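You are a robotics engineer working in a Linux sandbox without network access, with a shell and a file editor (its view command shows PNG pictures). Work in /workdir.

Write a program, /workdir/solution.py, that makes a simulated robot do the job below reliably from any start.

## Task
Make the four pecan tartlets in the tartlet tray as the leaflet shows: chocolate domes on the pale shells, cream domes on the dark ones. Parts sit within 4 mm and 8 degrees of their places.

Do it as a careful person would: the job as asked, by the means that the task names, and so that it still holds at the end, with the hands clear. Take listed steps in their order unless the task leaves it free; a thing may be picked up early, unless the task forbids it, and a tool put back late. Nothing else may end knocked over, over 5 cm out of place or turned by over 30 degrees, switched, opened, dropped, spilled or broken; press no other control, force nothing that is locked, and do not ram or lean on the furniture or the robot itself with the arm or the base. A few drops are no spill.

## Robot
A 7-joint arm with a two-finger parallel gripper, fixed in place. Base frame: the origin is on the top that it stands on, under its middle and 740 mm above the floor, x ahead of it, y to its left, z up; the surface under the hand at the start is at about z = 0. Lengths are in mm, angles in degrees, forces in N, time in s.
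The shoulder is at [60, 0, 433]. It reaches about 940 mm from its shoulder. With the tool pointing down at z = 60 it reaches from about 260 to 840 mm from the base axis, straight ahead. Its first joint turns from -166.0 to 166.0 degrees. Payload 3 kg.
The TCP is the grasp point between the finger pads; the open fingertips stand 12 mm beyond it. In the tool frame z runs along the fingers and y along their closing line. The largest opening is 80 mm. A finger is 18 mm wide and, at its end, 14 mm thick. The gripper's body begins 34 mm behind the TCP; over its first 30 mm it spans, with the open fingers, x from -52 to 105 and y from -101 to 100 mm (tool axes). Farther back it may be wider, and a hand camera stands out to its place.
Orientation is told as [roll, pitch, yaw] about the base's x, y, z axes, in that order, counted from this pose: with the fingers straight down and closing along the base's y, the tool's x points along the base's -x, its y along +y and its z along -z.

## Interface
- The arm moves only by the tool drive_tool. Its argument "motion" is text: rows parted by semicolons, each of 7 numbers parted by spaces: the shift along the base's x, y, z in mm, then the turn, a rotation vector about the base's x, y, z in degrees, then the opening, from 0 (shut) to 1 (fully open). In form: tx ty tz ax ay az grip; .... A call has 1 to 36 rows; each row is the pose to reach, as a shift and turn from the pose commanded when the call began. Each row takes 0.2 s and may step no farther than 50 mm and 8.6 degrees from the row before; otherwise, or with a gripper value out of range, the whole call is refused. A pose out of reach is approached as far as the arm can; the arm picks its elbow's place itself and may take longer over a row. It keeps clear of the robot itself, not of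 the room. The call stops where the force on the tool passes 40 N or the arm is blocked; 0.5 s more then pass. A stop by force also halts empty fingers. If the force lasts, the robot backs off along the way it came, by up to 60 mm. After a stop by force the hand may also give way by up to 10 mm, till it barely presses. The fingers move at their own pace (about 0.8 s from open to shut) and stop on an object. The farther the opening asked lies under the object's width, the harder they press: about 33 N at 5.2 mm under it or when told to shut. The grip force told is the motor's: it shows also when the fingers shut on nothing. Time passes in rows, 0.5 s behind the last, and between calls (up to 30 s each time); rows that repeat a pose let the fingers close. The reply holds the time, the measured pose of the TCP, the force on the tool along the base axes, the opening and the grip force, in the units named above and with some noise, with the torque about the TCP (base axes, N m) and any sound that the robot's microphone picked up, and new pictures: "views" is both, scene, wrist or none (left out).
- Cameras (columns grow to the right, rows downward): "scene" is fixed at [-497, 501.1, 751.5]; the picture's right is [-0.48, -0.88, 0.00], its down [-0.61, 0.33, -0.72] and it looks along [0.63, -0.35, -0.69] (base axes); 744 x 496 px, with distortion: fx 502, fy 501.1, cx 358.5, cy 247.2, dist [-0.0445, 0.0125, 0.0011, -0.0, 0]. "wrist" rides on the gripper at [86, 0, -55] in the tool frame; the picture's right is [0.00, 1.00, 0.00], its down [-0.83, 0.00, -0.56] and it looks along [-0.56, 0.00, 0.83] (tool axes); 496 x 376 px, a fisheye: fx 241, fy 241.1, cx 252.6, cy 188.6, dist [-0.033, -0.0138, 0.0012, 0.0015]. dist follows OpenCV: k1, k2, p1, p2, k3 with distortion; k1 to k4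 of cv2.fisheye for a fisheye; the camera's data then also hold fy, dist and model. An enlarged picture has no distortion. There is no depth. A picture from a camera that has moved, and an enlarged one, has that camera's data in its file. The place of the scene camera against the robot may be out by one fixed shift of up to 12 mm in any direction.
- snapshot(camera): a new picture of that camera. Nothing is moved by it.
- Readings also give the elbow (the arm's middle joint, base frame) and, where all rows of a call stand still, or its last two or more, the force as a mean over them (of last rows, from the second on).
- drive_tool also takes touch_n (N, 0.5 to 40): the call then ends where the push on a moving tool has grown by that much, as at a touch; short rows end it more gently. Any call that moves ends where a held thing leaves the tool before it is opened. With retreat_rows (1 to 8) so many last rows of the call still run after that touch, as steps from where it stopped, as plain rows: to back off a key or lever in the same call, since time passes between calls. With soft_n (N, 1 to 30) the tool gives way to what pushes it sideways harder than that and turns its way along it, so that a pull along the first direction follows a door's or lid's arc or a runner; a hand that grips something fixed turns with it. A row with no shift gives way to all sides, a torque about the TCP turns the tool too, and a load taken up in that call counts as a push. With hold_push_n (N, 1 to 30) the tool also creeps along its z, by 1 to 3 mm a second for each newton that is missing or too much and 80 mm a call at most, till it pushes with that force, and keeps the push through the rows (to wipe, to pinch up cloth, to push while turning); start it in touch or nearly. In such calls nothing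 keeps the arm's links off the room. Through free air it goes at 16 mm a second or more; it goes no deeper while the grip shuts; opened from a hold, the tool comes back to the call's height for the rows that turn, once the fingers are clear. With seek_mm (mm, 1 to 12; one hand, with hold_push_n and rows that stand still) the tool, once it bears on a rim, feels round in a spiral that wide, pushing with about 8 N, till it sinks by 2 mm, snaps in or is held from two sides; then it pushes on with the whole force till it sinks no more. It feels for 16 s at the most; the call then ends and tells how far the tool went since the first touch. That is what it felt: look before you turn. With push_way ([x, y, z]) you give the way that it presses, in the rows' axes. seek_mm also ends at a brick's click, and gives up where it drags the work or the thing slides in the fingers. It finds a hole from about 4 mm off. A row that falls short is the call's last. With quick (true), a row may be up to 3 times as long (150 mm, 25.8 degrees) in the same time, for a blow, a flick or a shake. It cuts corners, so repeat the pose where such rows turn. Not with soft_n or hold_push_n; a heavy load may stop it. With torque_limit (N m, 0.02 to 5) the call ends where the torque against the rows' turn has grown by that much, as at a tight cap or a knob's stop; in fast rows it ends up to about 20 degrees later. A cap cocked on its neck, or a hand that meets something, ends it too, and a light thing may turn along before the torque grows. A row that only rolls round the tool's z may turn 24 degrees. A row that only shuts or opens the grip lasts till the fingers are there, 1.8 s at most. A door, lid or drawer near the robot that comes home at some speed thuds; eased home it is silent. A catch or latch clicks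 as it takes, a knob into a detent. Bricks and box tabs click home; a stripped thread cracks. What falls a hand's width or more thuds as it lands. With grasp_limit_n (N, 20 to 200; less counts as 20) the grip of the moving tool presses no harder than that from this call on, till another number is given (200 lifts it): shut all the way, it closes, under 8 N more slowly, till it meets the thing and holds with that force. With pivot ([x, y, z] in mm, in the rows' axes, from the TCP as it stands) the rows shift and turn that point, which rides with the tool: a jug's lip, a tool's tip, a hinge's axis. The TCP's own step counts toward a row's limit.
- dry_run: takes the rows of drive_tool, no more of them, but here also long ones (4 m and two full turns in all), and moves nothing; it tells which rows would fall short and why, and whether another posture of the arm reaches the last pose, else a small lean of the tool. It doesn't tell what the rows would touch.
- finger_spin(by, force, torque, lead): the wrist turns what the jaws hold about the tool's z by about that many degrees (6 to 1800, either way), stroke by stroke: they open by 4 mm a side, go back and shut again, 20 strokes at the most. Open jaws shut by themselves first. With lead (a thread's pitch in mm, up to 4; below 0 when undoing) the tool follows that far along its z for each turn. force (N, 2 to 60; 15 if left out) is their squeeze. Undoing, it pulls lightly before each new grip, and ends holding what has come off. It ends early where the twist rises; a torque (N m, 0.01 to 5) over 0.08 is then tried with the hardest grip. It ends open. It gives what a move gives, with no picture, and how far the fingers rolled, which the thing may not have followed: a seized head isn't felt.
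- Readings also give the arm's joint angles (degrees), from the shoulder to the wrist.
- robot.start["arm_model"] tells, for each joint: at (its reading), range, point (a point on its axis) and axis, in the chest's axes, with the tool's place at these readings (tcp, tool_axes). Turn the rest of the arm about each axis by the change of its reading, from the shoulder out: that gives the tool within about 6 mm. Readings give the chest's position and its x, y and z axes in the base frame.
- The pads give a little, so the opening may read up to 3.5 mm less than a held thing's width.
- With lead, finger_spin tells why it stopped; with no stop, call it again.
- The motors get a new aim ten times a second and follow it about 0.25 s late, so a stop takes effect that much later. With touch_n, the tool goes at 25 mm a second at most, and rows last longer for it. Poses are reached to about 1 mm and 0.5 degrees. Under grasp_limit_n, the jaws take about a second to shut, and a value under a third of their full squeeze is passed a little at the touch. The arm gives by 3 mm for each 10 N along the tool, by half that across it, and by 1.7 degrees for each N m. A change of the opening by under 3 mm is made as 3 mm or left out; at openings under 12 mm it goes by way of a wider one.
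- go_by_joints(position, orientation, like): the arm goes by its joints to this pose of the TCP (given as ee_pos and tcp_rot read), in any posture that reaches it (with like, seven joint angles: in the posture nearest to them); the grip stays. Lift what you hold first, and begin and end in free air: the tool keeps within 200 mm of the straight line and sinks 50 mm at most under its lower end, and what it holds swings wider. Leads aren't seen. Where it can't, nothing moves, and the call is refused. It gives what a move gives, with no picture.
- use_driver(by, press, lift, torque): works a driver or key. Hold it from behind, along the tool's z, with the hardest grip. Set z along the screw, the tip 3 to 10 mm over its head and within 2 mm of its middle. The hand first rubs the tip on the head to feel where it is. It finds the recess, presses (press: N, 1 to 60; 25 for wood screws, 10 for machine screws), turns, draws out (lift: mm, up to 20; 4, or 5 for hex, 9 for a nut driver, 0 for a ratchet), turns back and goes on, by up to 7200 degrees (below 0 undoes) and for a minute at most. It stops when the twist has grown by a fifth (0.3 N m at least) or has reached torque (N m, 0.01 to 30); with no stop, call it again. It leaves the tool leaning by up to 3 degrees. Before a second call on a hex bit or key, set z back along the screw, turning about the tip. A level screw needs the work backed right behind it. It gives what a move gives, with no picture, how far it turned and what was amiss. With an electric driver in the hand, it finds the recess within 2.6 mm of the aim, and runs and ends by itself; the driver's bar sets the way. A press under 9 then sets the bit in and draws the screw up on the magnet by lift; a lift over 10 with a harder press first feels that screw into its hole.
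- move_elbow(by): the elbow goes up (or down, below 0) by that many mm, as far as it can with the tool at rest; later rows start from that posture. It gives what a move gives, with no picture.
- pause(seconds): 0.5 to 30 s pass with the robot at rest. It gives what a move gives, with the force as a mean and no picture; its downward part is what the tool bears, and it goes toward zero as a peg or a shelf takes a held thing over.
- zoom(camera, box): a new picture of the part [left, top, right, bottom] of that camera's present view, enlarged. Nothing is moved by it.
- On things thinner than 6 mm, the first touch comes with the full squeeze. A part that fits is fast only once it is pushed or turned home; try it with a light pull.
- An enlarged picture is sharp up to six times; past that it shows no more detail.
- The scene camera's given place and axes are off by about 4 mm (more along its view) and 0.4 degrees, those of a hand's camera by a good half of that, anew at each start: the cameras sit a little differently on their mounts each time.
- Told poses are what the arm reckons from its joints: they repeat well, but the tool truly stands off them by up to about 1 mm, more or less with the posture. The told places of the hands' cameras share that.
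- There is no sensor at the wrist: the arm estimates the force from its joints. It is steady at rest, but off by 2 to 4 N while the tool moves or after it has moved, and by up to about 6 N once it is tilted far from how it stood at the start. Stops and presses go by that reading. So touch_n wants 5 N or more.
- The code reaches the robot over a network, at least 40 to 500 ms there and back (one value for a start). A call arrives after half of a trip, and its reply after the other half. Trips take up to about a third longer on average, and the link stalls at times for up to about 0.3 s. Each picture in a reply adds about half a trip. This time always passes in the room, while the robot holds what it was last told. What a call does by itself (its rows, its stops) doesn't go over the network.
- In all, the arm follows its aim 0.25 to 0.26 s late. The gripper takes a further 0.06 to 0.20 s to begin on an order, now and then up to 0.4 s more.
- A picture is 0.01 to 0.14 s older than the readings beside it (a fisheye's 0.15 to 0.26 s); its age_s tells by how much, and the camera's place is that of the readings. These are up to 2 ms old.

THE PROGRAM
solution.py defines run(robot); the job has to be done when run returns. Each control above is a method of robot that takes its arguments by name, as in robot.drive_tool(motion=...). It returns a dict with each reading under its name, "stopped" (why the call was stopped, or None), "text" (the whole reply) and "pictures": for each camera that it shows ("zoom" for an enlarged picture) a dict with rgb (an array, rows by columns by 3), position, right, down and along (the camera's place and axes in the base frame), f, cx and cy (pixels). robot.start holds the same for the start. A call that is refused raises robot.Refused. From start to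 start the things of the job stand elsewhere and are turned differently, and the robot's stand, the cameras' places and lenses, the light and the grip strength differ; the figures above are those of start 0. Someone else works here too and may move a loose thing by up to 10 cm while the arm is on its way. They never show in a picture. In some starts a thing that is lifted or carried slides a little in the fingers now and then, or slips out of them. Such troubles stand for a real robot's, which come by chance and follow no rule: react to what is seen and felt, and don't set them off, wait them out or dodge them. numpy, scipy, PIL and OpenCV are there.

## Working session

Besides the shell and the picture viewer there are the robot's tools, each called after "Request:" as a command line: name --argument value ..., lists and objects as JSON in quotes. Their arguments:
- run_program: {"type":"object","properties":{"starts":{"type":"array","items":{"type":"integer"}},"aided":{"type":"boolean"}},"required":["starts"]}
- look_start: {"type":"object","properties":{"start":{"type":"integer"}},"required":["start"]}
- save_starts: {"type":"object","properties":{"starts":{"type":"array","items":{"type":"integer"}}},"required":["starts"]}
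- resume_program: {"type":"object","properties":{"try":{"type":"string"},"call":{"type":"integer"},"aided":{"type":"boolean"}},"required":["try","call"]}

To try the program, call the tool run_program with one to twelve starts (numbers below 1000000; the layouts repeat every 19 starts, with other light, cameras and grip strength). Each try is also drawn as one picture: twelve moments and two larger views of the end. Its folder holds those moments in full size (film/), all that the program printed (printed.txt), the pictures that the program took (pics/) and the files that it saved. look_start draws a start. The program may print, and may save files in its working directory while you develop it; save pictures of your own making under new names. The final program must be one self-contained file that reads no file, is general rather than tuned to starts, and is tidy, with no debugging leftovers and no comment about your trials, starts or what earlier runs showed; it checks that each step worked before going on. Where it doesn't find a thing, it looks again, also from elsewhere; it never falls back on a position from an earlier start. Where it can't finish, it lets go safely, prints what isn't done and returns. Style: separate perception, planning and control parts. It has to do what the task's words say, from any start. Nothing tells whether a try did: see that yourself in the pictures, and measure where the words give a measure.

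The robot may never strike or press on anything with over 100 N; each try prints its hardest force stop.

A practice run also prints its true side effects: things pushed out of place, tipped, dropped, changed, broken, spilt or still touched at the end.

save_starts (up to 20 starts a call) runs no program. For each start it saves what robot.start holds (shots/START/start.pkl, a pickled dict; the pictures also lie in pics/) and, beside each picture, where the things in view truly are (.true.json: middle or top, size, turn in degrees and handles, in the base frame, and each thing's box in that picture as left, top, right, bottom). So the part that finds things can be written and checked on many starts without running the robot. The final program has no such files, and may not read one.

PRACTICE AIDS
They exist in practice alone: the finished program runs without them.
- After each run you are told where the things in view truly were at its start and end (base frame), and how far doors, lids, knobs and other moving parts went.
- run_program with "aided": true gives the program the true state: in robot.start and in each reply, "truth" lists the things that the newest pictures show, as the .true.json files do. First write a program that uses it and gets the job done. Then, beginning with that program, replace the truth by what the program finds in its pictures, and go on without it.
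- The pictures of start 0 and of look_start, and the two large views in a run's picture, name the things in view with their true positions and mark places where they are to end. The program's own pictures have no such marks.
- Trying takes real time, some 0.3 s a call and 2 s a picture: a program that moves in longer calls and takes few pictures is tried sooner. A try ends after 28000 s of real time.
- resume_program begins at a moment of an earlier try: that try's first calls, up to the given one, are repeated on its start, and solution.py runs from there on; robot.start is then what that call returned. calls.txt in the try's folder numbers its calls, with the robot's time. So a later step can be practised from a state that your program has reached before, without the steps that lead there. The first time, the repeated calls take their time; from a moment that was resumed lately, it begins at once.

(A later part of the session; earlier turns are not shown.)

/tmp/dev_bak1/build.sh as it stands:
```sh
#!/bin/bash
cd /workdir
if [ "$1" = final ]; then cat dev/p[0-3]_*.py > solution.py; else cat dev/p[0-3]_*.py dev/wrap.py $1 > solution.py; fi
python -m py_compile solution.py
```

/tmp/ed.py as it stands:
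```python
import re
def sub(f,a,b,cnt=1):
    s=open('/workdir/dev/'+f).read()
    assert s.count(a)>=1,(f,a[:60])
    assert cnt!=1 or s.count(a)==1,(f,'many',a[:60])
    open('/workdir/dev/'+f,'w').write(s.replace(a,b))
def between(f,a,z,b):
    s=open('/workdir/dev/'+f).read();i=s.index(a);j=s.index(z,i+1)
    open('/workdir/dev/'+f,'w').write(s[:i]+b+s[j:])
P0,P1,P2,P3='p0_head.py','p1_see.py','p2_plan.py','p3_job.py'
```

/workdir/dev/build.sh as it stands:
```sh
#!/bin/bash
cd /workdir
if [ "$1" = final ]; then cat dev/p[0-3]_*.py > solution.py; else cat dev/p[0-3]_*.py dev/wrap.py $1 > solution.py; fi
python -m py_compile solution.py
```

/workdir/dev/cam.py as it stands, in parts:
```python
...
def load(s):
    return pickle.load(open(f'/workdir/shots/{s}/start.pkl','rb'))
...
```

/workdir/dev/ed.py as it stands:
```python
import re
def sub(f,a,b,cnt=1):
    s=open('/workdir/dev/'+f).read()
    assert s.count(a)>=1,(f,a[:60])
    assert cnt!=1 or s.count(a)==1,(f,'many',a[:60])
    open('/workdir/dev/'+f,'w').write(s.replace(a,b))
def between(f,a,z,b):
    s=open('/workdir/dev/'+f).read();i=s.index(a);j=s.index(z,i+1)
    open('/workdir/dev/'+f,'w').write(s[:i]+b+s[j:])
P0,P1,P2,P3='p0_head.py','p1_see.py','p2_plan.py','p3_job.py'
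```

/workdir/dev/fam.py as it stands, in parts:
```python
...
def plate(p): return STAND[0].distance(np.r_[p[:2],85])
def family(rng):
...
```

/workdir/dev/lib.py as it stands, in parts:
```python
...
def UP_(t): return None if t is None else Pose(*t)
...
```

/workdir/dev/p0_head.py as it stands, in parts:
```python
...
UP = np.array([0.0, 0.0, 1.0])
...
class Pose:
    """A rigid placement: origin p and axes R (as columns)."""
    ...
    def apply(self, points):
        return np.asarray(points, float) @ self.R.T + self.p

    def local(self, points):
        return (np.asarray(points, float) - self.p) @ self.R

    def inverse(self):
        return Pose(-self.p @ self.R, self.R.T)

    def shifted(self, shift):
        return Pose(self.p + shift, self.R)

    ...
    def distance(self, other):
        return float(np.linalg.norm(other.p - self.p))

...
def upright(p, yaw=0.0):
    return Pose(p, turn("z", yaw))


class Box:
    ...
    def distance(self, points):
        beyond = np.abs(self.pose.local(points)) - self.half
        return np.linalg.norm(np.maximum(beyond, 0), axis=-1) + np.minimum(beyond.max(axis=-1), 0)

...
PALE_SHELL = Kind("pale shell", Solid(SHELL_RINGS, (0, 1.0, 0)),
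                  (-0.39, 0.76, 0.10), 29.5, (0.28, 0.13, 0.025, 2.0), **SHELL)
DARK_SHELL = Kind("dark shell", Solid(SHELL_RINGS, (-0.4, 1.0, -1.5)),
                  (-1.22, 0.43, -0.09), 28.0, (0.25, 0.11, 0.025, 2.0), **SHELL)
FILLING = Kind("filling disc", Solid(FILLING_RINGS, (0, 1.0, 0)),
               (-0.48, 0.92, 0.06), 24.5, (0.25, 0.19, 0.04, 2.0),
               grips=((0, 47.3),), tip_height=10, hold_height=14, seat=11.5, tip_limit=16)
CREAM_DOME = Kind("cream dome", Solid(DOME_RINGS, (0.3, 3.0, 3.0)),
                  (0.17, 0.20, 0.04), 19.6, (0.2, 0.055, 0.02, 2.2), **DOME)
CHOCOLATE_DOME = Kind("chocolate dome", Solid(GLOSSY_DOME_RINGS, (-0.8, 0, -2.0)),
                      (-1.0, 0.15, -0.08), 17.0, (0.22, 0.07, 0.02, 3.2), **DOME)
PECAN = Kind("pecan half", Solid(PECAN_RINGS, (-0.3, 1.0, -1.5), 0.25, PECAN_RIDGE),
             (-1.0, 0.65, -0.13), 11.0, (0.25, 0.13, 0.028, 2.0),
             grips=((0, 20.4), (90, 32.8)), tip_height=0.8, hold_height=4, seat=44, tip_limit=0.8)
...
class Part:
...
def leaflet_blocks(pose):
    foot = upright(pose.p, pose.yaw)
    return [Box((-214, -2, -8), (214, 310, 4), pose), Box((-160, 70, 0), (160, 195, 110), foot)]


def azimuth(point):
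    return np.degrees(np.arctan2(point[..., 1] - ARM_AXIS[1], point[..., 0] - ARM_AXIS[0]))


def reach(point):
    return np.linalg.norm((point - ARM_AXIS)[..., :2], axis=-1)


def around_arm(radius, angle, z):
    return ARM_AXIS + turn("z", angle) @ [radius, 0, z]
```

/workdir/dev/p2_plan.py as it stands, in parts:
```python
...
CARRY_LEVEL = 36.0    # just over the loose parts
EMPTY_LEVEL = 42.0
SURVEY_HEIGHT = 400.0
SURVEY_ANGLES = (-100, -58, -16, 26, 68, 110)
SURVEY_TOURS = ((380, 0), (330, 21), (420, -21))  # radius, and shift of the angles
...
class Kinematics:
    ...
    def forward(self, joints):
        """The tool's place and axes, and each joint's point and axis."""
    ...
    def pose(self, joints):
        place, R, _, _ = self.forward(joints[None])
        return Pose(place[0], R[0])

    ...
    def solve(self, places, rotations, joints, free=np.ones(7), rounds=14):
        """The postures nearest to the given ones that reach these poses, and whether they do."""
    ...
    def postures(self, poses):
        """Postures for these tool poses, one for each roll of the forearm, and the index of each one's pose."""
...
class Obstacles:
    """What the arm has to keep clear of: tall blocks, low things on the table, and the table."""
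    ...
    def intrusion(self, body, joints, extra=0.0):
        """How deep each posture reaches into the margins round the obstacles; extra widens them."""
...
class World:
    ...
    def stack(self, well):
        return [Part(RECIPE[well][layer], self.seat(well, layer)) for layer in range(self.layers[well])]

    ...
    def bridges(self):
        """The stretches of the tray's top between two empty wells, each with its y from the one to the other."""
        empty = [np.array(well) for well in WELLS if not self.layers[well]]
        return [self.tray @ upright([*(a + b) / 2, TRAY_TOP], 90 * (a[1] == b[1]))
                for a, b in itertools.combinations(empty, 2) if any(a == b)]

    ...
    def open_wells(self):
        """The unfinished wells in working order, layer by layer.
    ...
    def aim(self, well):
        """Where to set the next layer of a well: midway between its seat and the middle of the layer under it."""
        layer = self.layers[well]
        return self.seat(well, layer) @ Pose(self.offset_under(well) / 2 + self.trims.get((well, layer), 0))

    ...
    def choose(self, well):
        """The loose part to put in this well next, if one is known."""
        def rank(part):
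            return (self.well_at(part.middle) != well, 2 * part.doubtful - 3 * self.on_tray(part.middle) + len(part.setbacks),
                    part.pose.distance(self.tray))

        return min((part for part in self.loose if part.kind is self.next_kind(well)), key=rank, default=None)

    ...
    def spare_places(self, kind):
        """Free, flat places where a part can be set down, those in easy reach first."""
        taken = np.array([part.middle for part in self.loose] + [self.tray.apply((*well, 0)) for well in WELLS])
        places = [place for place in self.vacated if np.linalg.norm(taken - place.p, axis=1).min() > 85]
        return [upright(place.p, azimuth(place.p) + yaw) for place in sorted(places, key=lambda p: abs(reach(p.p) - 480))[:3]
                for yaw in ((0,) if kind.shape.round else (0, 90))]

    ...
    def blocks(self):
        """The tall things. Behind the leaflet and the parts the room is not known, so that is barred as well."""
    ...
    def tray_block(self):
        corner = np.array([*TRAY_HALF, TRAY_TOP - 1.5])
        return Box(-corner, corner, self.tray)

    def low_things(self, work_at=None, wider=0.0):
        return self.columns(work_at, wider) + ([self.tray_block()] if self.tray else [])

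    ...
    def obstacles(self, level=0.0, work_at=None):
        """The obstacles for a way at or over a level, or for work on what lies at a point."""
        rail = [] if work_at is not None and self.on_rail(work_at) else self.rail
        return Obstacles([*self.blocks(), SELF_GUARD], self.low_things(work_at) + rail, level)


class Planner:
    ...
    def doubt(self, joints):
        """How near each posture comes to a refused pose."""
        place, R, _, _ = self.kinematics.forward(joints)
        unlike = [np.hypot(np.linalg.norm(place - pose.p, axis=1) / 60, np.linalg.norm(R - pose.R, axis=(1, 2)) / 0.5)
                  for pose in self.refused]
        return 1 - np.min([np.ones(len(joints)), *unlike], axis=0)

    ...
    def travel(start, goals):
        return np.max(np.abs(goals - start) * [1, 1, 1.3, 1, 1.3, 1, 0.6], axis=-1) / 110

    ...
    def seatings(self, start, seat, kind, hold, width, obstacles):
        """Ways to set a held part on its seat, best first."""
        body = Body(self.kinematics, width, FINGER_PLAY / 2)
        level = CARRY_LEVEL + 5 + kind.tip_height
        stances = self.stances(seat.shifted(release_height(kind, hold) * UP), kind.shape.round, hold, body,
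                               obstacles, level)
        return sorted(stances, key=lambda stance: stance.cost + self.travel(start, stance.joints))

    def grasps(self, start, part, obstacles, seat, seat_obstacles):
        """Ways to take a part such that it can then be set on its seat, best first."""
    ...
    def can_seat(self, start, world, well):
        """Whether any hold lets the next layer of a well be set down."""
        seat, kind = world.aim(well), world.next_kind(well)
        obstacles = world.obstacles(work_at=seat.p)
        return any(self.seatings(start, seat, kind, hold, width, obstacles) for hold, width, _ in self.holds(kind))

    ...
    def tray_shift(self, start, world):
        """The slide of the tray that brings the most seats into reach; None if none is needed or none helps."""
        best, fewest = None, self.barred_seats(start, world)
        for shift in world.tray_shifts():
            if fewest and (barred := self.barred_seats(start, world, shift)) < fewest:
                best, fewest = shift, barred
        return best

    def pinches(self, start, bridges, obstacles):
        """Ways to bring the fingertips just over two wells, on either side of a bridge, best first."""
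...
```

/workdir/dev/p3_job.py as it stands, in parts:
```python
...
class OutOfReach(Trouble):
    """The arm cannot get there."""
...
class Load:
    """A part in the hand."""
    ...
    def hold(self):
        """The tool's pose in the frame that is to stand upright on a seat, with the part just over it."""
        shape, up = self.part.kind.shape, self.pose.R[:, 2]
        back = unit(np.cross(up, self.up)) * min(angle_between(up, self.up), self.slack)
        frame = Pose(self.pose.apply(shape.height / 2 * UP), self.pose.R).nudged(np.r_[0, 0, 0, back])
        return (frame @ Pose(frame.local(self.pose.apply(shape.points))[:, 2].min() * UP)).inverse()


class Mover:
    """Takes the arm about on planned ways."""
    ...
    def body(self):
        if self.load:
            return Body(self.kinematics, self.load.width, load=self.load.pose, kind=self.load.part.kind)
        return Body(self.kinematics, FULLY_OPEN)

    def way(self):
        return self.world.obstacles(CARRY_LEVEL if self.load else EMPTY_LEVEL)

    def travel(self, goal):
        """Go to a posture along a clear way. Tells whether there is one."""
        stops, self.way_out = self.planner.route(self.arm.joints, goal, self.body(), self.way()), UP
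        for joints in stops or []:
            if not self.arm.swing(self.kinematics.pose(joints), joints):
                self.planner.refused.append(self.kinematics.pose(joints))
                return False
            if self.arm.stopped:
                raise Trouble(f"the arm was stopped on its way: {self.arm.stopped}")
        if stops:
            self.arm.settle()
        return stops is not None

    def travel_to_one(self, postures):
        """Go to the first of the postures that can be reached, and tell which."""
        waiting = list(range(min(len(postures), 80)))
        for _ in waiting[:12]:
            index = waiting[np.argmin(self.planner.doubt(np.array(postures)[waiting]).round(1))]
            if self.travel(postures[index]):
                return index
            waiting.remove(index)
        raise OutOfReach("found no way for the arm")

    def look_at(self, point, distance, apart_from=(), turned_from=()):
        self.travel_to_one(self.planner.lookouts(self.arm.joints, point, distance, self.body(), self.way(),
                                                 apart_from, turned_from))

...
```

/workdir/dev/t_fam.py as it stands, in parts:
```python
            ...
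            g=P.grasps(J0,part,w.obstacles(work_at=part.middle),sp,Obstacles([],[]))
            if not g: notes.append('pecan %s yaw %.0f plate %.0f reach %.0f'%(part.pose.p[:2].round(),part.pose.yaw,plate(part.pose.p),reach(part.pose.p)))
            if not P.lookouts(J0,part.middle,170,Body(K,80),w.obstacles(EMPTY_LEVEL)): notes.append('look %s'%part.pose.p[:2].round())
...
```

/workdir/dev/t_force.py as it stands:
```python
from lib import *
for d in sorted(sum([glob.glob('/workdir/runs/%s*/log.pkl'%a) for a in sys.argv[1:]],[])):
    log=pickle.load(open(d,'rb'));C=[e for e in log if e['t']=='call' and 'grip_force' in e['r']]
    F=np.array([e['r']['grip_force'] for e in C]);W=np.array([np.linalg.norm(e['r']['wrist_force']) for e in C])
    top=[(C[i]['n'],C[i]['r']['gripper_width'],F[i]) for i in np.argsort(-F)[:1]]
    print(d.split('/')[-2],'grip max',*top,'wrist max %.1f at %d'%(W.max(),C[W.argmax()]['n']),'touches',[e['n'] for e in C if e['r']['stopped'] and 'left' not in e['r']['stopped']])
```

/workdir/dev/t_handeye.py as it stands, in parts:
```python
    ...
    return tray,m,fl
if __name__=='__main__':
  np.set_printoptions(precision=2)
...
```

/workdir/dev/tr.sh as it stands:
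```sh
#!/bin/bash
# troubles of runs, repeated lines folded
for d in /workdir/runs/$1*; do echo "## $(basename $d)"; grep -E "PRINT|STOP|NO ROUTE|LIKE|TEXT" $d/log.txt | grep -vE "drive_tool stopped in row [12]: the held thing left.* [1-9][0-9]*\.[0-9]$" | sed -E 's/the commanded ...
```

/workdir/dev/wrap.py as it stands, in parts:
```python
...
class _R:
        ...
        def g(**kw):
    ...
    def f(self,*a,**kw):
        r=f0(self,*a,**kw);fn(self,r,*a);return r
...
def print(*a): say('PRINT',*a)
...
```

```bash
cd /workdir && dev/tr.sh 045 150 12; grep -h "== grasps" runs/045*/log.txt | cut -c1-130 | awk '{k=$4$5$6$7; if(k!=p)print; p=k}' | grep -o "grasps [a-z]* .*lean [0-9]*" | awk '{printf "%s:%s ", $2, $NF}'; cd dev; python t_force.py 045
```

```text
## 045_start63
[478] PRINT a cream dome sits 3.3 mm and 0 degrees off its place
[650] STOP drive_tool stopped in row 5: the held thing left the tool; [211.0, -223.4, 56.5] [-1.5, 2.4, -1.3] 0.0
[652] PRINT a pecan half slipped out of the fingers
## 045_start70
[203] PRINT a filling disc is not where it was seen
dark:50 pale:32 pale:50 pale:50 dark:42 dark:42 filling:50 filling:35 filling:35 filling:50 filling:42 cream:50 chocolate:32 chocolate:50 cream:42 cream:42 pecan:50 pecan:35 pecan:42 pecan:42 pecan:42 pecan:42 dark:50 pale:35 pale:32 pale:50 pale:50 dark:42 filling:50 filling:50 filling:32 filling:50 filling:42 cream:50 chocolate:32 chocolate:50 cream:50 pecan:50 pecan:35 pecan:50 pecan:42 045_start63 grip max (752, 19.3, np.float64(3.6)) wrist max 5.8 at 139 touches []
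045_start70 grip max (387, 41.6, np.float64(3.5)) wrist max 5.7 at 222 touches []
```

```bash
cd /workdir; awk -F'[][]' '$2>=625 && $2<=690' runs/045_start63/log.txt | cut -c1-170; grep -h "GRIP" runs/045*/log.txt | awk '{print $NF}' | tr '\n' ' '; grep -h watch_load runs/045*/log.txt | grep -o "sup [0-9.]*\|d [0-9.]*/[0-9.]*" | paste - - | awk '{printf "%s,%s ", $2,$4}'
```

```text
[628] tray sup 1.00 share 0.48 [271.6 221.8   0.3] -88.8
[629] inspect 1 sup 0.98/0.98 at [328.5 178.9  45. ] tilt 1.7 d 1.3/1.8 err [-0.7  0.9  1. ] T 0 dyaw -0.2 off [-0.9 -0.2  1. ] yaw -0.4 pecan half (45, 56) 
[633] locate 1 sup 1.00/1.00 at [ 186.  -221.9   14.6] tilt 0.1 d 1.0/1.5 err [1.  0.1 0.6] T 0 dyaw 0.1 
[633] == grasps pecan half [ 186. -222.   14.] 105 [-18  34 -20 149 -18  34 -15] lean 42 w 32.8 cost 2.0
[636] locate 2 sup 1.00/1.00 at [ 185.9 -221.9   14.6] tilt 0.1 d 0.6/0.1 err [0.9 0.1 0.6] T 0 dyaw 0.1 
[638] locate 3 sup 1.00/1.00 at [ 185.9 -221.9   14.8] tilt 0.1 d 0.8/0.1 err [0.9 0.1 0.8] T 0 dyaw 0.1 
[649] GRIP True 32.4>32.3/0.4 30.7>31.5/2.8
[650] STOP drive_tool stopped in row 5: the held thing left the tool; the commanded pose is now t [211.0, -223.4, 56.5] [-1.5, 2.4, -1.3] 0.0
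[652] watch_load 1 sup 0.14/0.14 at [ 209.9 -223.8   40.4] tilt 0.3 d 0.6/0.5 F0.0
[652] PRINT a pecan half slipped out of the fingers
[661] locate 1 sup 0.80/0.80 at [ 223.3 -227.4    8.1] tilt 1.6 d 5.2/1.8 err [ 0.3 -1.2  2.1] T 180 dyaw -0.0 
[661] == grasps pecan half [ 223. -227.    6.] 133 [-20  35 -16 143 -18  40 -14] lean 42 w 32.8 cost 5.1
[665] locate 2 sup 1.00/1.00 at [ 223.2 -226.6   18.3] tilt 177.4 d 2.4/2.6 err [ 0.4 -0.6  2.3] T 180 dyaw -0.1 
[667] locate 3 sup 1.00/1.00 at [ 223.  -226.4   17.9] tilt 176.0 d 2.0/4.0 err [ 0.3 -0.5  1.9] T 180 dyaw -0.1 
[678] GRIP True 32.0>32.1/1.0 31.5>31.7/1.9
[680] watch_load 1 sup 0.74/0.74 at [ 255.1 -227.7   41.5] tilt 1.0 d 0.8/1.0 err [1.1 0.3 0.5] T 180 dyaw 0.1 F2.5
[680] seatings [217.1 391.    6. ] 2 [112  43 -29 135 -45  28 -26] cost 0.4
[687] watch_load 1 sup 0.74/0.74 at [217.  390.4  42.1] tilt 1.6 d 0.4/0.6 err [-0.8 -0.6  1.1] T 180 dyaw 0.2 F1.7
54.9>55.9/3.2 56.1>56.3/1.3 55.4>55.4/1.2 55.4>55.6/1.4 46.9>47.0/1.2 45.8>46.2/1.8 46.4>46.8/1.5 46.1>46.4/1.7 40.9>41.4/2.0 41.4>41.6/1.6 41.0>41.8/2.7 41.0>41.2/1.4 39.9>40.7/2.6 31.6>31.9/1.8 31.6>31.9/1.7 30.6>31.5/2.5 30.7>31.5/2.8 31.5>31.7/1.9 19.4>19.7/1.7 18.4>19.3/3.2 55.5>55.6/1.9 55.2>55.4/2.2 56.4>56.4/1.6 55.8>55.9/3.2 46.4>46.5/2.2 46.4>46.5/2.2 46.8>46.8/1.7 46.3>46.3/1.8 41.4>41.3/1.5 41.4>41.6/3.5 41.1>41.3/2.6 41.4>41.3/1.3 31.6>31.7/2.4 32.1>32.0/1.6 31.6>31.7/2.5 31.4>31.7/2.0 0.98,0.3/0.5 0.96,0.1/0.2 0.98,0.4/0.4 0.98,0.2/0.4 0.95,1.6/2.3 0.97,0.3/0.3 0.98,0.3/0.6 0.96,0.2/0.2 1.00,0.1/0.4 0.97,0.6/0.8 0.89,1.6/4.6 0.99,1.6/3.2 1.00,0.2/0.6 1.00,0.4/0.8 1.00,0.4/1.3 0.96,0.2/1.4 0.99,0.4/0.2 0.79,0.6/0.4 0.88,1.8/1.7 0.72,0.9/2.1 0.86,0.8/0.4 0.86,0.5/0.7 1.00,1.0/0.8 0.85,3.9/1.4 0.84,0.3/0.5 0.84,0.1/0.2 0.97,0.3/1.4 0.86,0.6/1.7 0.90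,0.2/0.9 1.00,0.3/1.5 0.14,0.6/0.5 0.74,0.8/1.0 0.74,0.4/0.6 0.94,0.7/1.0 0.96,0.4/0.9 0.96,0.2/0.4 0.97,0.4/0.6 0.97,0.3/0.5 0.95,1.1/1.8 0.93,0.2/0.5 0.93,0.2/0.9 0.95,0.1/0.5 1.00,0.4/1.2 0.93,0.7/1.0 0.89,0.7/1.5 0.77,0.1/1.5 1.00,0.2/1.5 0.91,0.3/0.9 1.00,0.5/1.0 0.96,0.5/1.5 1.00,0.6/1.1 0.96,0.8/0.2 0.96,0.7/1.5 0.96,1.5/18.0 0.91,0.5/0.6 0.97,1.0/0.8 0.80,0.7/0.8 1.00,0.4/1.0 0.96,0.5/0.2 0.98,0.5/0.9 0.87,0.5/2.3 0.97,0.3/0.8 1.00,0.4/1.5 
```

```bash
cd /workdir/dev && cat > t_stress.py <<'E'
from fam import *
def make(rng):
    while True:
        w=family(rng);F=Pose(np.mean([p.pose.p for p in w.loose],0)*[1,1,0],w.rail[0].pose.R)
        if F.local(w.tray.p)[0]>0: F=F@upright((0,0,0),180)
        for kind in [PALE_SHELL,DARK_SHELL,FILLING,FILLING,CREAM_DOME,CHOCOLATE_DOME]*2:
            r=kind.shape.radius
            for _ in range(500):
                q=F.apply([*(rng.uniform((-200,-150),(300,260)) if 'dome' in kind.name else rng.uniform((-880,-200),(-400,280))),0])
                if (plate(q)>15 and reach(q)<830 and w.tray_block().distance(q)>r+10 and min(b.distance(q+10*UP) for b in leaflet_blocks(w.leaflet))>r+10 and abs(azimuth(q))<135
                    and all(np.linalg.norm((o.pose.p-q)[:2])>o.kind.shape.radius+r+15 for o in w.loose) and w.rail[0].distance(q)>r+15 and (w.leaflet.local(q)[1]<0 or abs(w.leaflet.local(q)[0])>260)): break
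            else: break
            w.loose.append(Part(kind,upright(q)))
        if len(w.loose)==16: w.sightings=[p.middle for p in w.loose];return w
class A:
    def __init__(s): s.joints=np.array([0,0,0,140,0,30,0.]);s.stopped=None
    def swing(s,p,j): s.joints=j;s.pose=p;return True
    def settle(s): pass
def describe(w,part): return '%s at %s plate %.0f leaf %.0f reach %.0f gap %.0f'%(part.kind.name,part.pose.p[:2].round(),plate(part.pose.p),min(b.distance(part.middle) for b in leaflet_blocks(w.leaflet)),reach(part.pose.p),min(t.distance(part.middle) for t in w.low_things(part.middle))-part.kind.shape.radius)
if __name__=='__main__':
  for seed in range(int(sys.argv[1]),int(sys.argv[2])):
    w=make(np.random.default_rng(seed));a=A();m=Mover(a,w,K);P=m.planner;t0=time.time();notes=[]
    try:
        m.look_at(w.tray.p,250);s=P.tray_shift(a.joints,w)
        if s is not None:
            notes.append('(tray shift)');m.travel_to_one([p.joints for p in P.pinches(a.joints,w.bridges(),w.obstacles())]);w.tray=w.tray.shifted(s)
        while w.open_wells():
            well=w.open_wells()[0];part=w.choose(well);aim=w.aim(well);what=describe(w,part)
            try:
                st='seat'
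                if not P.can_seat(a.joints,w,well): raise OutOfReach('plate %.0f reach %.0f'%(plate(aim.p),reach(aim.p)))
                st='look';m.look_at(part.middle,170)
                st='grasp';g=P.grasps(a.joints,part,w.obstacles(work_at=part.middle),aim,w.obstacles(work_at=aim.p))
                if not g:
                    for sp in w.spare_places(part.kind):
                        if P.grasps(a.joints,part,w.obstacles(work_at=part.middle),sp,w.obstacles(work_at=sp.p)): raise OutOfReach('(regrasp)')
                    raise OutOfReach('NONE' if not P.grasps(a.joints,part,w.obstacles(work_at=part.middle),upright(around_arm(480,0,0)),Obstacles([],[])) else 'NO SPARE')
                st='to grasp';g=g[m.travel_to_one([x.joints for x in g])]
                w.loose.remove(part);m.load=Load(part,g.hold.inverse(),g.width)
                if part.kind is not PECAN: w.vacated.append(part.pose)
                st='carry';ss=P.seatings(a.joints,aim,part.kind,m.load.hold,g.width,w.obstacles(work_at=aim.p));m.travel_to_one([x.joints for x in ss]);m.load=None
                st='inspect';w.loose.append(replace(part,pose=aim));m.look_at(aim.p,190);w.loose.pop()
            except OutOfReach as e:
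                notes.append('%s: %s: %s'%(st,what,e));m.load=None
                if part in w.loose: w.loose.remove(part)
            w.layers[well]+=1
    except OutOfReach as e: notes.append(str(e))
    print(seed,'lay',w.tag,'%.0fs'%(time.time()-t0),*['\n     '+n for n in notes],flush=True)
E
export OMP_NUM_THREADS=1 OPENBLAS_NUM_THREADS=1; (timeout 1700 python t_stress.py 1000 1060 > /tmp/s1.txt 2>&1 &  timeout 1700 python t_stress.py 2000 2060 > /tmp/s2.txt 2>&1; wait); cat /tmp/s1.txt /tmp/s2.txt | grep -B1 "^   " | grep -v "^--" ; cat /tmp/s1.txt /tmp/s2.txt | grep -c lay
```

```text
Still running in the background as job /tmp/bash_jobs.1000/0c6dc7b2cace (pid 10913).
```

```bash
cat /tmp/bash_jobs.1000/0c6dc7b2cace/stdout | grep -v " lay " | cut -c1-150
```

```text
     (tray shift)
     grasp: chocolate dome at [193. -29.] plate 46 leaf 253 reach 136 gap 27: NONE
     grasp: pecan half at [181.  21.] plate 33 leaf 285 reach 122 gap 42: NONE
     (tray shift)
     (tray shift)
     grasp: chocolate dome at [168. -91.] plate 21 leaf 306 reach 141 gap 23: NONE
     grasp: chocolate dome at [167.  30.] plate 20 leaf 396 reach 111 gap 75: NONE
     carry: dark shell at [-189.  276.] plate 60 leaf 432 reach 372 gap 77: found no way for the arm 
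     carry: dark shell at [-35. 542.] plate 326 leaf 380 reach 550 gap 101: found no way for the arm 
     carry: filling disc at [ 94. 461.] plate 245 leaf 230 reach 463 gap 295: found no way for the arm
     (tray shift)
     (tray shift)
120
```

```bash
cd /workdir/dev && grep -B1 -h "carry: dark shell at .-189\|chocolate\|pecan half" /tmp/s1.txt /tmp/s2.txt | grep lay; cat > t_d3.py <<'E'
from t_stress import *
seed=int(sys.argv[1]);w=make(np.random.default_rng(seed))
im=np.full((900,900,3),255,np.uint8);xs=np.arange(900)*2-800.
G=np.stack(np.meshgrid(xs,xs[::-1]+0),-1)
for z,c in ((200,(230,230,230)),(85,(180,180,180)),(10,(120,120,120))):
    P=np.dstack([G,np.full(G.shape[:2],z)])
    for b in w.blocks(): im[b.distance(P)<0]=c
P=np.dstack([G,np.full(G.shape[:2],5)])
for b in w.low_things()+w.rail: im[b.distance(P)<0]=(0,120,200)
cv2.imwrite('/tmp/a.png',im)
a=A();m=Mover(a,w,K);Pl=m.planner;m.look_at(w.tray.p,250)
r0=Planner.route
def route(s,a_,b,*x):
    r=r0(s,a_,b,*x)
    if r is None: print('NO ROUTE',np.int32(a_),np.int32(b))
    return r
Planner.route=route
while w.open_wells() and sum(w.layers.values())<4:
    well=w.open_wells()[0];part=w.choose(well);aim=w.aim(well);print(describe(w,part),aim.p)
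    try:
        m.look_at(part.middle,170);g=Pl.grasps(a.joints,part,w.obstacles(work_at=part.middle),aim,w.obstacles(work_at=aim.p));g=g[m.travel_to_one([x.joints for x in g])]
        w.loose.remove(part);m.load=Load(part,g.hold.inverse(),g.width)
        ss=Pl.seatings(a.joints,aim,part.kind,m.load.hold,g.width,w.obstacles(work_at=aim.p));print(len(ss));m.travel_to_one([x.joints for x in ss]);m.load=None
    except OutOfReach as e: print(e);m.load=None
    w.layers[well]+=1
E
S=$(grep -B1 -h "carry: dark shell at .-189" /tmp/s1.txt /tmp/s2.txt | grep lay | cut -d' ' -f1); python t_d3.py $S
```

```text
1018 lay 135 -28 -208 30s 
1023 lay 90 -84 -180 29s 
1044 lay 90 -97 -215 25s 
2004 lay 135 -51 -207 27s 
2037 lay 45 -472 -184 95s 
pale shell at [ 85. 263.] plate 47 leaf 159 reach 264 gap 22 [236.1  75.    7.5]
61
dark shell at [-189.  276.] plate 60 leaf 432 reach 372 gap 77 [293.4 144.3   7.5]
85
NO ROUTE [  98   34   23  140    1   31 -150] [  30   27    0  154   41   27 -182]
NO ROUTE [  98   34   23  140    1   31 -150] [   7   28   15  156   20   21 -167]
NO ROUTE [  98   34   23  140    1   31 -150] [  11   27   14  156   43   21 -174]
NO ROUTE [  98   34   23  140    1   31 -150] [  24   27    3  155   69   25 -182]
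NO ROUTE [  98   34   23  140    1   31 -150] [  -5   30   24  156    1   20 -154]
NO ROUTE [  98   34   23  140    1   31 -150] [  -7   30   26  158   21   15 -158]
NO ROUTE [  98   34   23  140    1   31 -150] [ -17   33   30  156  -17   21 -140]
NO ROUTE [  98   34   23  140    1   31 -150] [ -17   33   30  158    1   14 -144]
NO ROUTE [  98   34   23  140    1   31 -150] [  57   28  -19  156  -70   18 -180]
NO ROUTE [  98   34   23  140    1   31 -150] [  -8   31   29  158   45   12 -166]
NO ROUTE [  98   34   23  140    1   31 -150] [  55   30  -23  152   69   37 -190]
NO ROUTE [  98   34   23  140    1   31 -150] [ -25   36   33  158  -17   15 -130]
found no way for the arm
dark shell at [-35. 542.] plate 326 leaf 380 reach 550 gap 101 [305.4  17.6   7.5]
129
NO ROUTE [  89   42    8  118    0   24 -129] [ -16   30    1  157  -90    3 -109]
NO ROUTE [  89   42    8  118    0   24 -129] [-27  31   9 157 -92   6 -96]
NO ROUTE [  89   42    8  118    0   24 -129] [ -21   29    7  157  -93    8 -121]
NO ROUTE [  89   42    8  118    0   24 -129] [ 39  31 -12 157  93   7  93]
NO ROUTE [  89   42    8  118    0   24 -129] [   9   29  -16  165  -48   -8 -142]
NO ROUTE [  89   42    8  118    0   24 -129] [  16   30  -20  165  -48   -9 -155]
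NO ROUTE [  89   42    8  118    0   24 -129] [   4   29  -13  165  -48   -9 -129]
NO ROUTE [  89   42    8  118    0   24 -129] [  23   31  -25  165  -48  -11 -167]
NO ROUTE [  89   42    8  118    0   24 -129] [   1   30  -12  165  -49  -11 -116]
NO ROUTE [  89   42    8  118    0   24 -129] [  -4   29   -1  154 -124    8 -156]
NO ROUTE [  89   42    8  118    0   24 -129] [ 30  34  -4 149 125  -3  15]
NO ROUTE [  89   42    8  118    0   24 -129] [   8   30  -12  152 -124    2 -138]
found no way for the arm
pale shell at [230. 402.] plate 204 leaf 104 reach 437 gap 80 [362.8  86.9   7.5]
204
NO ROUTE [  61   33    3  138  -18   16 -186] [  17   28   -1  158    0    0 -183]
NO ROUTE [  61   33    3  138  -18   16 -186] [  12   28    2  159    0    0 -170]
NO ROUTE [  61   33    3  138  -18   16 -186] [  18   28   -5  158  -20    0 -181]
NO ROUTE [  61   33    3  138  -18   16 -186] [  12   28   -1  158  -20    1 -168]
```

View /tmp/a.png

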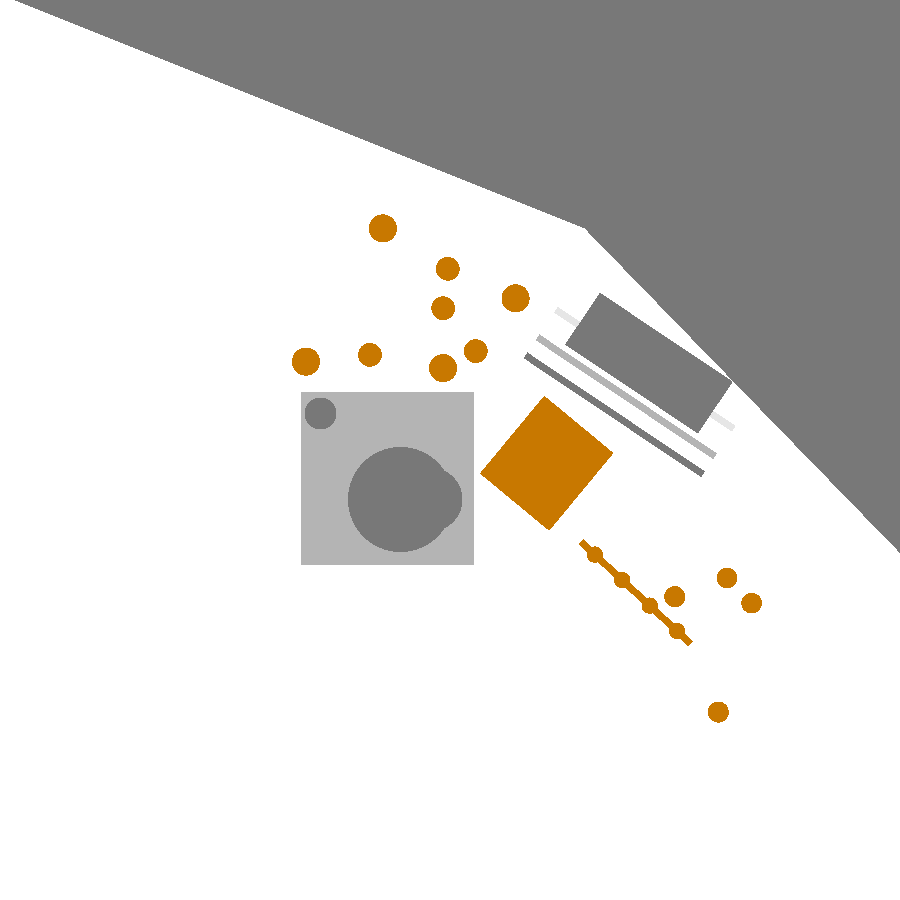

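```bash
cd /workdir/dev && python - <<'E'
from ed import *
s=open(P2).read()
s+='''
    def high_route(self, start, goal, body, obstacles):
        """The same for a way that leads up and over the robot's plate."""
        ends = np.array([start, goal])
        places, rotations, _, _ = self.kinematics.forward(ends)
        places[:, 2] = np.maximum(places[:, 2], HIGH_LEVEL + 40)
        tops, found = self.kinematics.solve(places, rotations, ends)
        if not found.all():
            return None
        legs = [self.route(start, tops[0], body, obstacles),
                self.route(*tops, body, Obstacles(obstacles.blocks, [], HIGH_LEVEL)),
                self.route(tops[1], goal, body, obstacles)]
        return sum(legs, []) if all(legs) else None
'''
open(P2,'w').write(s)
sub(P2,"EMPTY_LEVEL = 42.0\n","EMPTY_LEVEL = 42.0\nHIGH_LEVEL = 120.0    # over the robot's plate\n")
sub(P3,'''    def travel(self, goal):
        """Go to a posture along a clear way. Tells whether there is one."""
        stops, self.way_out = self.planner.route(self.arm.joints, goal, self.body(), self.way()), UP
''','''    def travel(self, goal, high=False):
        """Go to a posture along a clear way. Tells whether there is one."""
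        route = self.planner.high_route if high else self.planner.route
        stops, self.way_out = route(self.arm.joints, goal, self.body(), self.way()), UP
''')
between(P3,"        waiting = list(range(min(len(postures), 80)))",'        raise OutOfReach("found no way for the arm")','''        for high in (False, True):
            waiting = list(range(min(len(postures), 80)))
            for _ in waiting[:12]:
                index = waiting[np.argmin(self.planner.doubt(np.array(postures)[waiting]).round(1))]
                if self.travel(postures[index], high):
                    return index
                waiting.remove(index)
''')
E
sed -i 's/^Planner.route=route/Planner.high_route=route/; s/^r0=Planner.route/r0=Planner.high_route/; s/    if r is None: print(.NO ROUTE.,np.int32(a_),np.int32(b))/    print("HIGH",r and [K.pose(j).p for j in r])/' t_d3.py; python t_d3.py 2037 | cut -c1-250
cat > t_lay3.py <<'E'
from fam import *
lay=pickle.load(open('/tmp/lay.pkl','rb'));A=[]
for i in sorted(lay):
    e=lay[i];ps=np.array([p[0] for k,p in e['loose'] if k=='pecan half']);L=UP_(e['leaflet'])
    c=ps.mean(0);d=np.linalg.svd(ps-c)[2][0];
    if d@L.R[:,0]<0: d=-d
    F=upright([*c[:2],0],np.degrees(np.arctan2(d[1],d[0])))
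    A+=[(k,*F.local(p[0])[:2],reach(p[0]),plate(p[0])) for k,p in e['loose']]
for key in ('dome','shell','disc'):
    X=np.array([a[1:] for a in A if key in a[0]]);print(key,X.min(0),X.max(0),np.sort(X[:,1])[:8],np.sort(X[:,2])[:6])
E
python t_lay3.py
```

```text
pale shell at [ 85. 263.] plate 47 leaf 159 reach 264 gap 22 [236.1  75.    7.5]
61
dark shell at [-189.  276.] plate 60 leaf 432 reach 372 gap 77 [293.4 144.3   7.5]
85
HIGH [array([-189.1,  275.8,  160. ]), array([218.3, 227.9, 151.1]), array([293.4, 144.3, 160. ]), array([293.4, 144.3,  66.3])]
dark shell at [-35. 542.] plate 326 leaf 380 reach 550 gap 101 [305.4  17.6   7.5]
129
HIGH None
HIGH None
HIGH None
HIGH None
HIGH None
HIGH None
HIGH None
HIGH None
HIGH None
HIGH None
HIGH [array([-35.4, 542. , 160. ]), array([190.4, 288.4, 151.6]), array([332.4,  10.1, 151.3]), array([305.3,  17.4, 160. ]), array([305.3,  17.4,  64.6])]
pale shell at [230. 402.] plate 204 leaf 104 reach 437 gap 80 [362.8  86.9   7.5]
204
dome [-306.3 -112.7  194.9  106.7] [263.6 320.3 571.8 461.8] [-112.7  -89.2  -74.4  -68.7  -46.1  -43.3  -36.3  -35.5] [194.9 213.  236.4 246.5 258.8 269.4]
shell [-841.1 -190.1  195.2   43.3] [-279.3  332.4  824.6  686.5] [-190.1 -173.7 -165.8 -165.5 -162.9 -161.8 -153.  -149.3] [195.2 223.7 226.8 290.5 290.8 303.2]
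disc [-868.7 -212.3  250.7   27.8] [-346.9  317.9  800.5  667.2] [-212.3 -189.3 -176.  -172.4 -164.4 -140.7 -132.2 -105.4] [250.7 257.7 261.3 302.8 330.  335.1]
```

```bash
cd /workdir/dev && cat >> t_d3.py <<'E'
E
python - <<'E'
s=open('/workdir/dev/t_d3.py').read()
s=s.replace("    r=r0(s,a_,b,*x)\n","""    r=r0(s,a_,b,*x)
    if r is None:
        body,O=x;ends=np.array([a_,b]);pl,R,_,_=K.forward(ends);pl[:,2]=160;tops,f=K.solve(pl,R,ends)
        print(f,np.int32(tops),[bool(z) for z in (s.route(a_,tops[0],body,O),s.route(*tops,body,Obstacles(O.blocks,[],120)),s.route(tops[1],b,body,O))] if f.all() else '',Obstacles(O.blocks,[],120).intrusion(body,tops))
""")
open('/workdir/dev/t_d3.py','w').write(s)
E
python t_d3.py 2037 | grep -v HIGH | cut -c1-250
```

```text
pale shell at [ 85. 263.] plate 47 leaf 159 reach 264 gap 22 [236.1  75.    7.5]
61
dark shell at [-189.  276.] plate 60 leaf 432 reach 372 gap 77 [293.4 144.3   7.5]
85
dark shell at [-35. 542.] plate 326 leaf 380 reach 550 gap 101 [305.4  17.6   7.5]
129
[ True False] [[  87   29   10  122    1   33 -129]
 [ -36   -3   44  176   10   13 -188]]  [0. 0.]
[ True False] [[  87   29   10  122    1   33 -129]
 [ -59   -4   72  175   30   15 -187]]  [0. 0.]
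[ True False] [[  87   29   10  122    1   33 -129]
 [ -30   -2   36  177   -1   12 -193]]  [0. 0.]
[ True False] [[  87   29   10  122    1   33 -129]
 [  73   -6  -80  175  -36   16 -170]]  [0. 0.]
[ True False] [[  87   29   10  122    1   33 -129]
 [  -4   -2    9  176    1   13 -181]]  [0. 0.]
[ True False] [[  87   29   10  122    1   33 -129]
 [   2   -2    0  176  -10   13 -187]]  [0. 0.]
[ True False] [[  87   29   10  122    1   33 -129]
 [ -10   -2   17  176   12   13 -176]]  [0. 0.]
[ True False] [[  87   29   10  122    1   33 -129]
 [  11   -2  -11  176  -23   12 -192]]  [0. 0.]
[ True False] [[  87   29   10  122    1   33 -129]
 [ -18   -2   27  176   24   13 -170]]  [0. 0.]
[ True False] [[  87   29   10  122    1   33 -129]
 [  14    0  -23  175  -66    8 -217]]  [0. 0.]
pale shell at [230. 402.] plate 204 leaf 104 reach 437 gap 80 [362.8  86.9   7.5]
204
```

```bash
cd /workdir/dev && python - <<'E'
from ed import *
sub(P2,'''        places[:, 2] = np.maximum(places[:, 2], HIGH_LEVEL + 40)
        tops, found = self.kinematics.solve(places, rotations, ends)
''','''        places = [around_arm(max(reach(place), 300), azimuth(place), max(place[2], HIGH_LEVEL + 40)) for place in places]
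        tops, found = self.kinematics.solve(np.array(places), rotations, ends)
''')
E
python t_d3.py 2037 | cut -c1-250; python t_stress.py 2037 2038
```

```text
pale shell at [ 85. 263.] plate 47 leaf 159 reach 264 gap 22 [236.1  75.    7.5]
61
dark shell at [-189.  276.] plate 60 leaf 432 reach 372 gap 77 [293.4 144.3   7.5]
85
HIGH [array([-189.1,  275.8,  160. ]), array([195.7, 247.2, 150.4]), array([315.2, 157.7, 160. ]), array([293.4, 144.3,  66.3])]
dark shell at [-35. 542.] plate 326 leaf 380 reach 550 gap 101 [305.4  17.6   7.5]
129
HIGH [array([-35.4, 542. , 160. ]), array([176.5, 294.6, 152.1]), array([192.3, 267.8, 151.8]), array([372.9,   2.5, 151.8]), array([359.2,  21.4, 160. ]), array([306.9,  25.3,  67.1]), array([305.2,  17.6,  64.6])]
pale shell at [230. 402.] plate 204 leaf 104 reach 437 gap 80 [362.8  86.9   7.5]
187
2037 lay 45 -472 -184 69s
```

```bash
cd /workdir/dev; cat t_moved.py | head -30; python t_moved.py 041 042 043 044 045 2>&1 | cut -c1-170 | head -50
```

```text
from lib import *
for d in sorted(sum((glob.glob('/workdir/runs/'+a+'*') for a in sys.argv[1:]),[])):
    if not os.path.exists(d+'/log.pkl'): continue
    R=Run(d);seen=[];out=[]
    V=[e for e in R.V.values() if e['truth']]
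    for i,e in enumerate(V):
        for t in e['truth']:
            c=np.array(t['centre'])
            if not any(n==t['name'] and np.linalg.norm(c-p)<12 for n,p in seen):
                near=min([(np.linalg.norm(c-p),tuple(p.tolist())) for n,p in seen if n==t['name']],default=None)
                seen.append((t['name'],c))
                if i>6 and near and (t['name']=='tartlet tray' or (near[0]<115 and c[2]<21 and not e['load'] and e['tray'] and not World.on_tray(R.world(e['n']),c))):
                    out.append('[%d] %s %s<-%s tool %s'%(e['n'],t['name'],c.tolist(),near[1],np.int32(e['tool'][0]).tolist()))
    print(os.path.basename(d),*out[:4],sep='\n   ')
041_start21
041_start22
   [208] pecan filling disc [419.0, 389.0, 8.0]<-(416.0, 316.0, 8.0) tool [418, 316, 36]
041_start23
041_start24
   [117] cocoa tartlet shell [-11.0, 525.0, 10.0]<-(43.0, 471.0, 10.0) tool [41, 469, 67]
041_start25
   [59] tartlet tray [259.0, 169.0, 8.0]<-(272.0, 222.0, 8.0) tool [238, 175, 64]
041_start26
   [140] cocoa tartlet shell [225.0, 392.0, 16.0]<-(255.0, 314.0, 16.0) tool [258, 315, 66]
041_start27
041_start28
042_start29
042_start30
042_start31
042_start32
042_start33
042_start35
042_start36
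   [26] pecan half [211.0, -275.0, 19.0]<-(206.0, -201.0, 19.0) tool [326, 132, 159]
042_start37
042_start38
042_start39
043_start40
043_start41
043_start42
043_start43
043_start44
043_start45
   [692] pecan half [117.0, -480.0, 5.0]<-(117.0, -479.0, 43.0) tool [53, -480, 105]
043_start46
043_start47
043_start48
043_start54
044_start49
044_start50
   [150] plain tartlet shell [214.0, 359.0, 16.0]<-(254.0, 410.0, 16.0) tool [253, 410, 67]
044_start51
044_start52
   [557] pecan half [23.0, -281.0, 19.0]<-(76.0, -228.0, 19.0) tool [22, -344, 119]
044_start55
   [654] pecan half [258.0, 436.0, 11.0]<-(258.0, 436.0, 46.0) tool [312, 468, 111]
044_start56
   [30] pecan half [23.0, -281.0, 19.0]<-(76.0, -228.0, 19.0) tool [387, -50, 159]
044_start57
045_start63
045_start70
   [203] pecan filling disc [534.0, 123.0, 14.0]<-(481.0, 69.0, 14.0) tool [529, 71, 67]
```

```bash
cd /workdir && dev/build.sh
```

```text
(no output)
```

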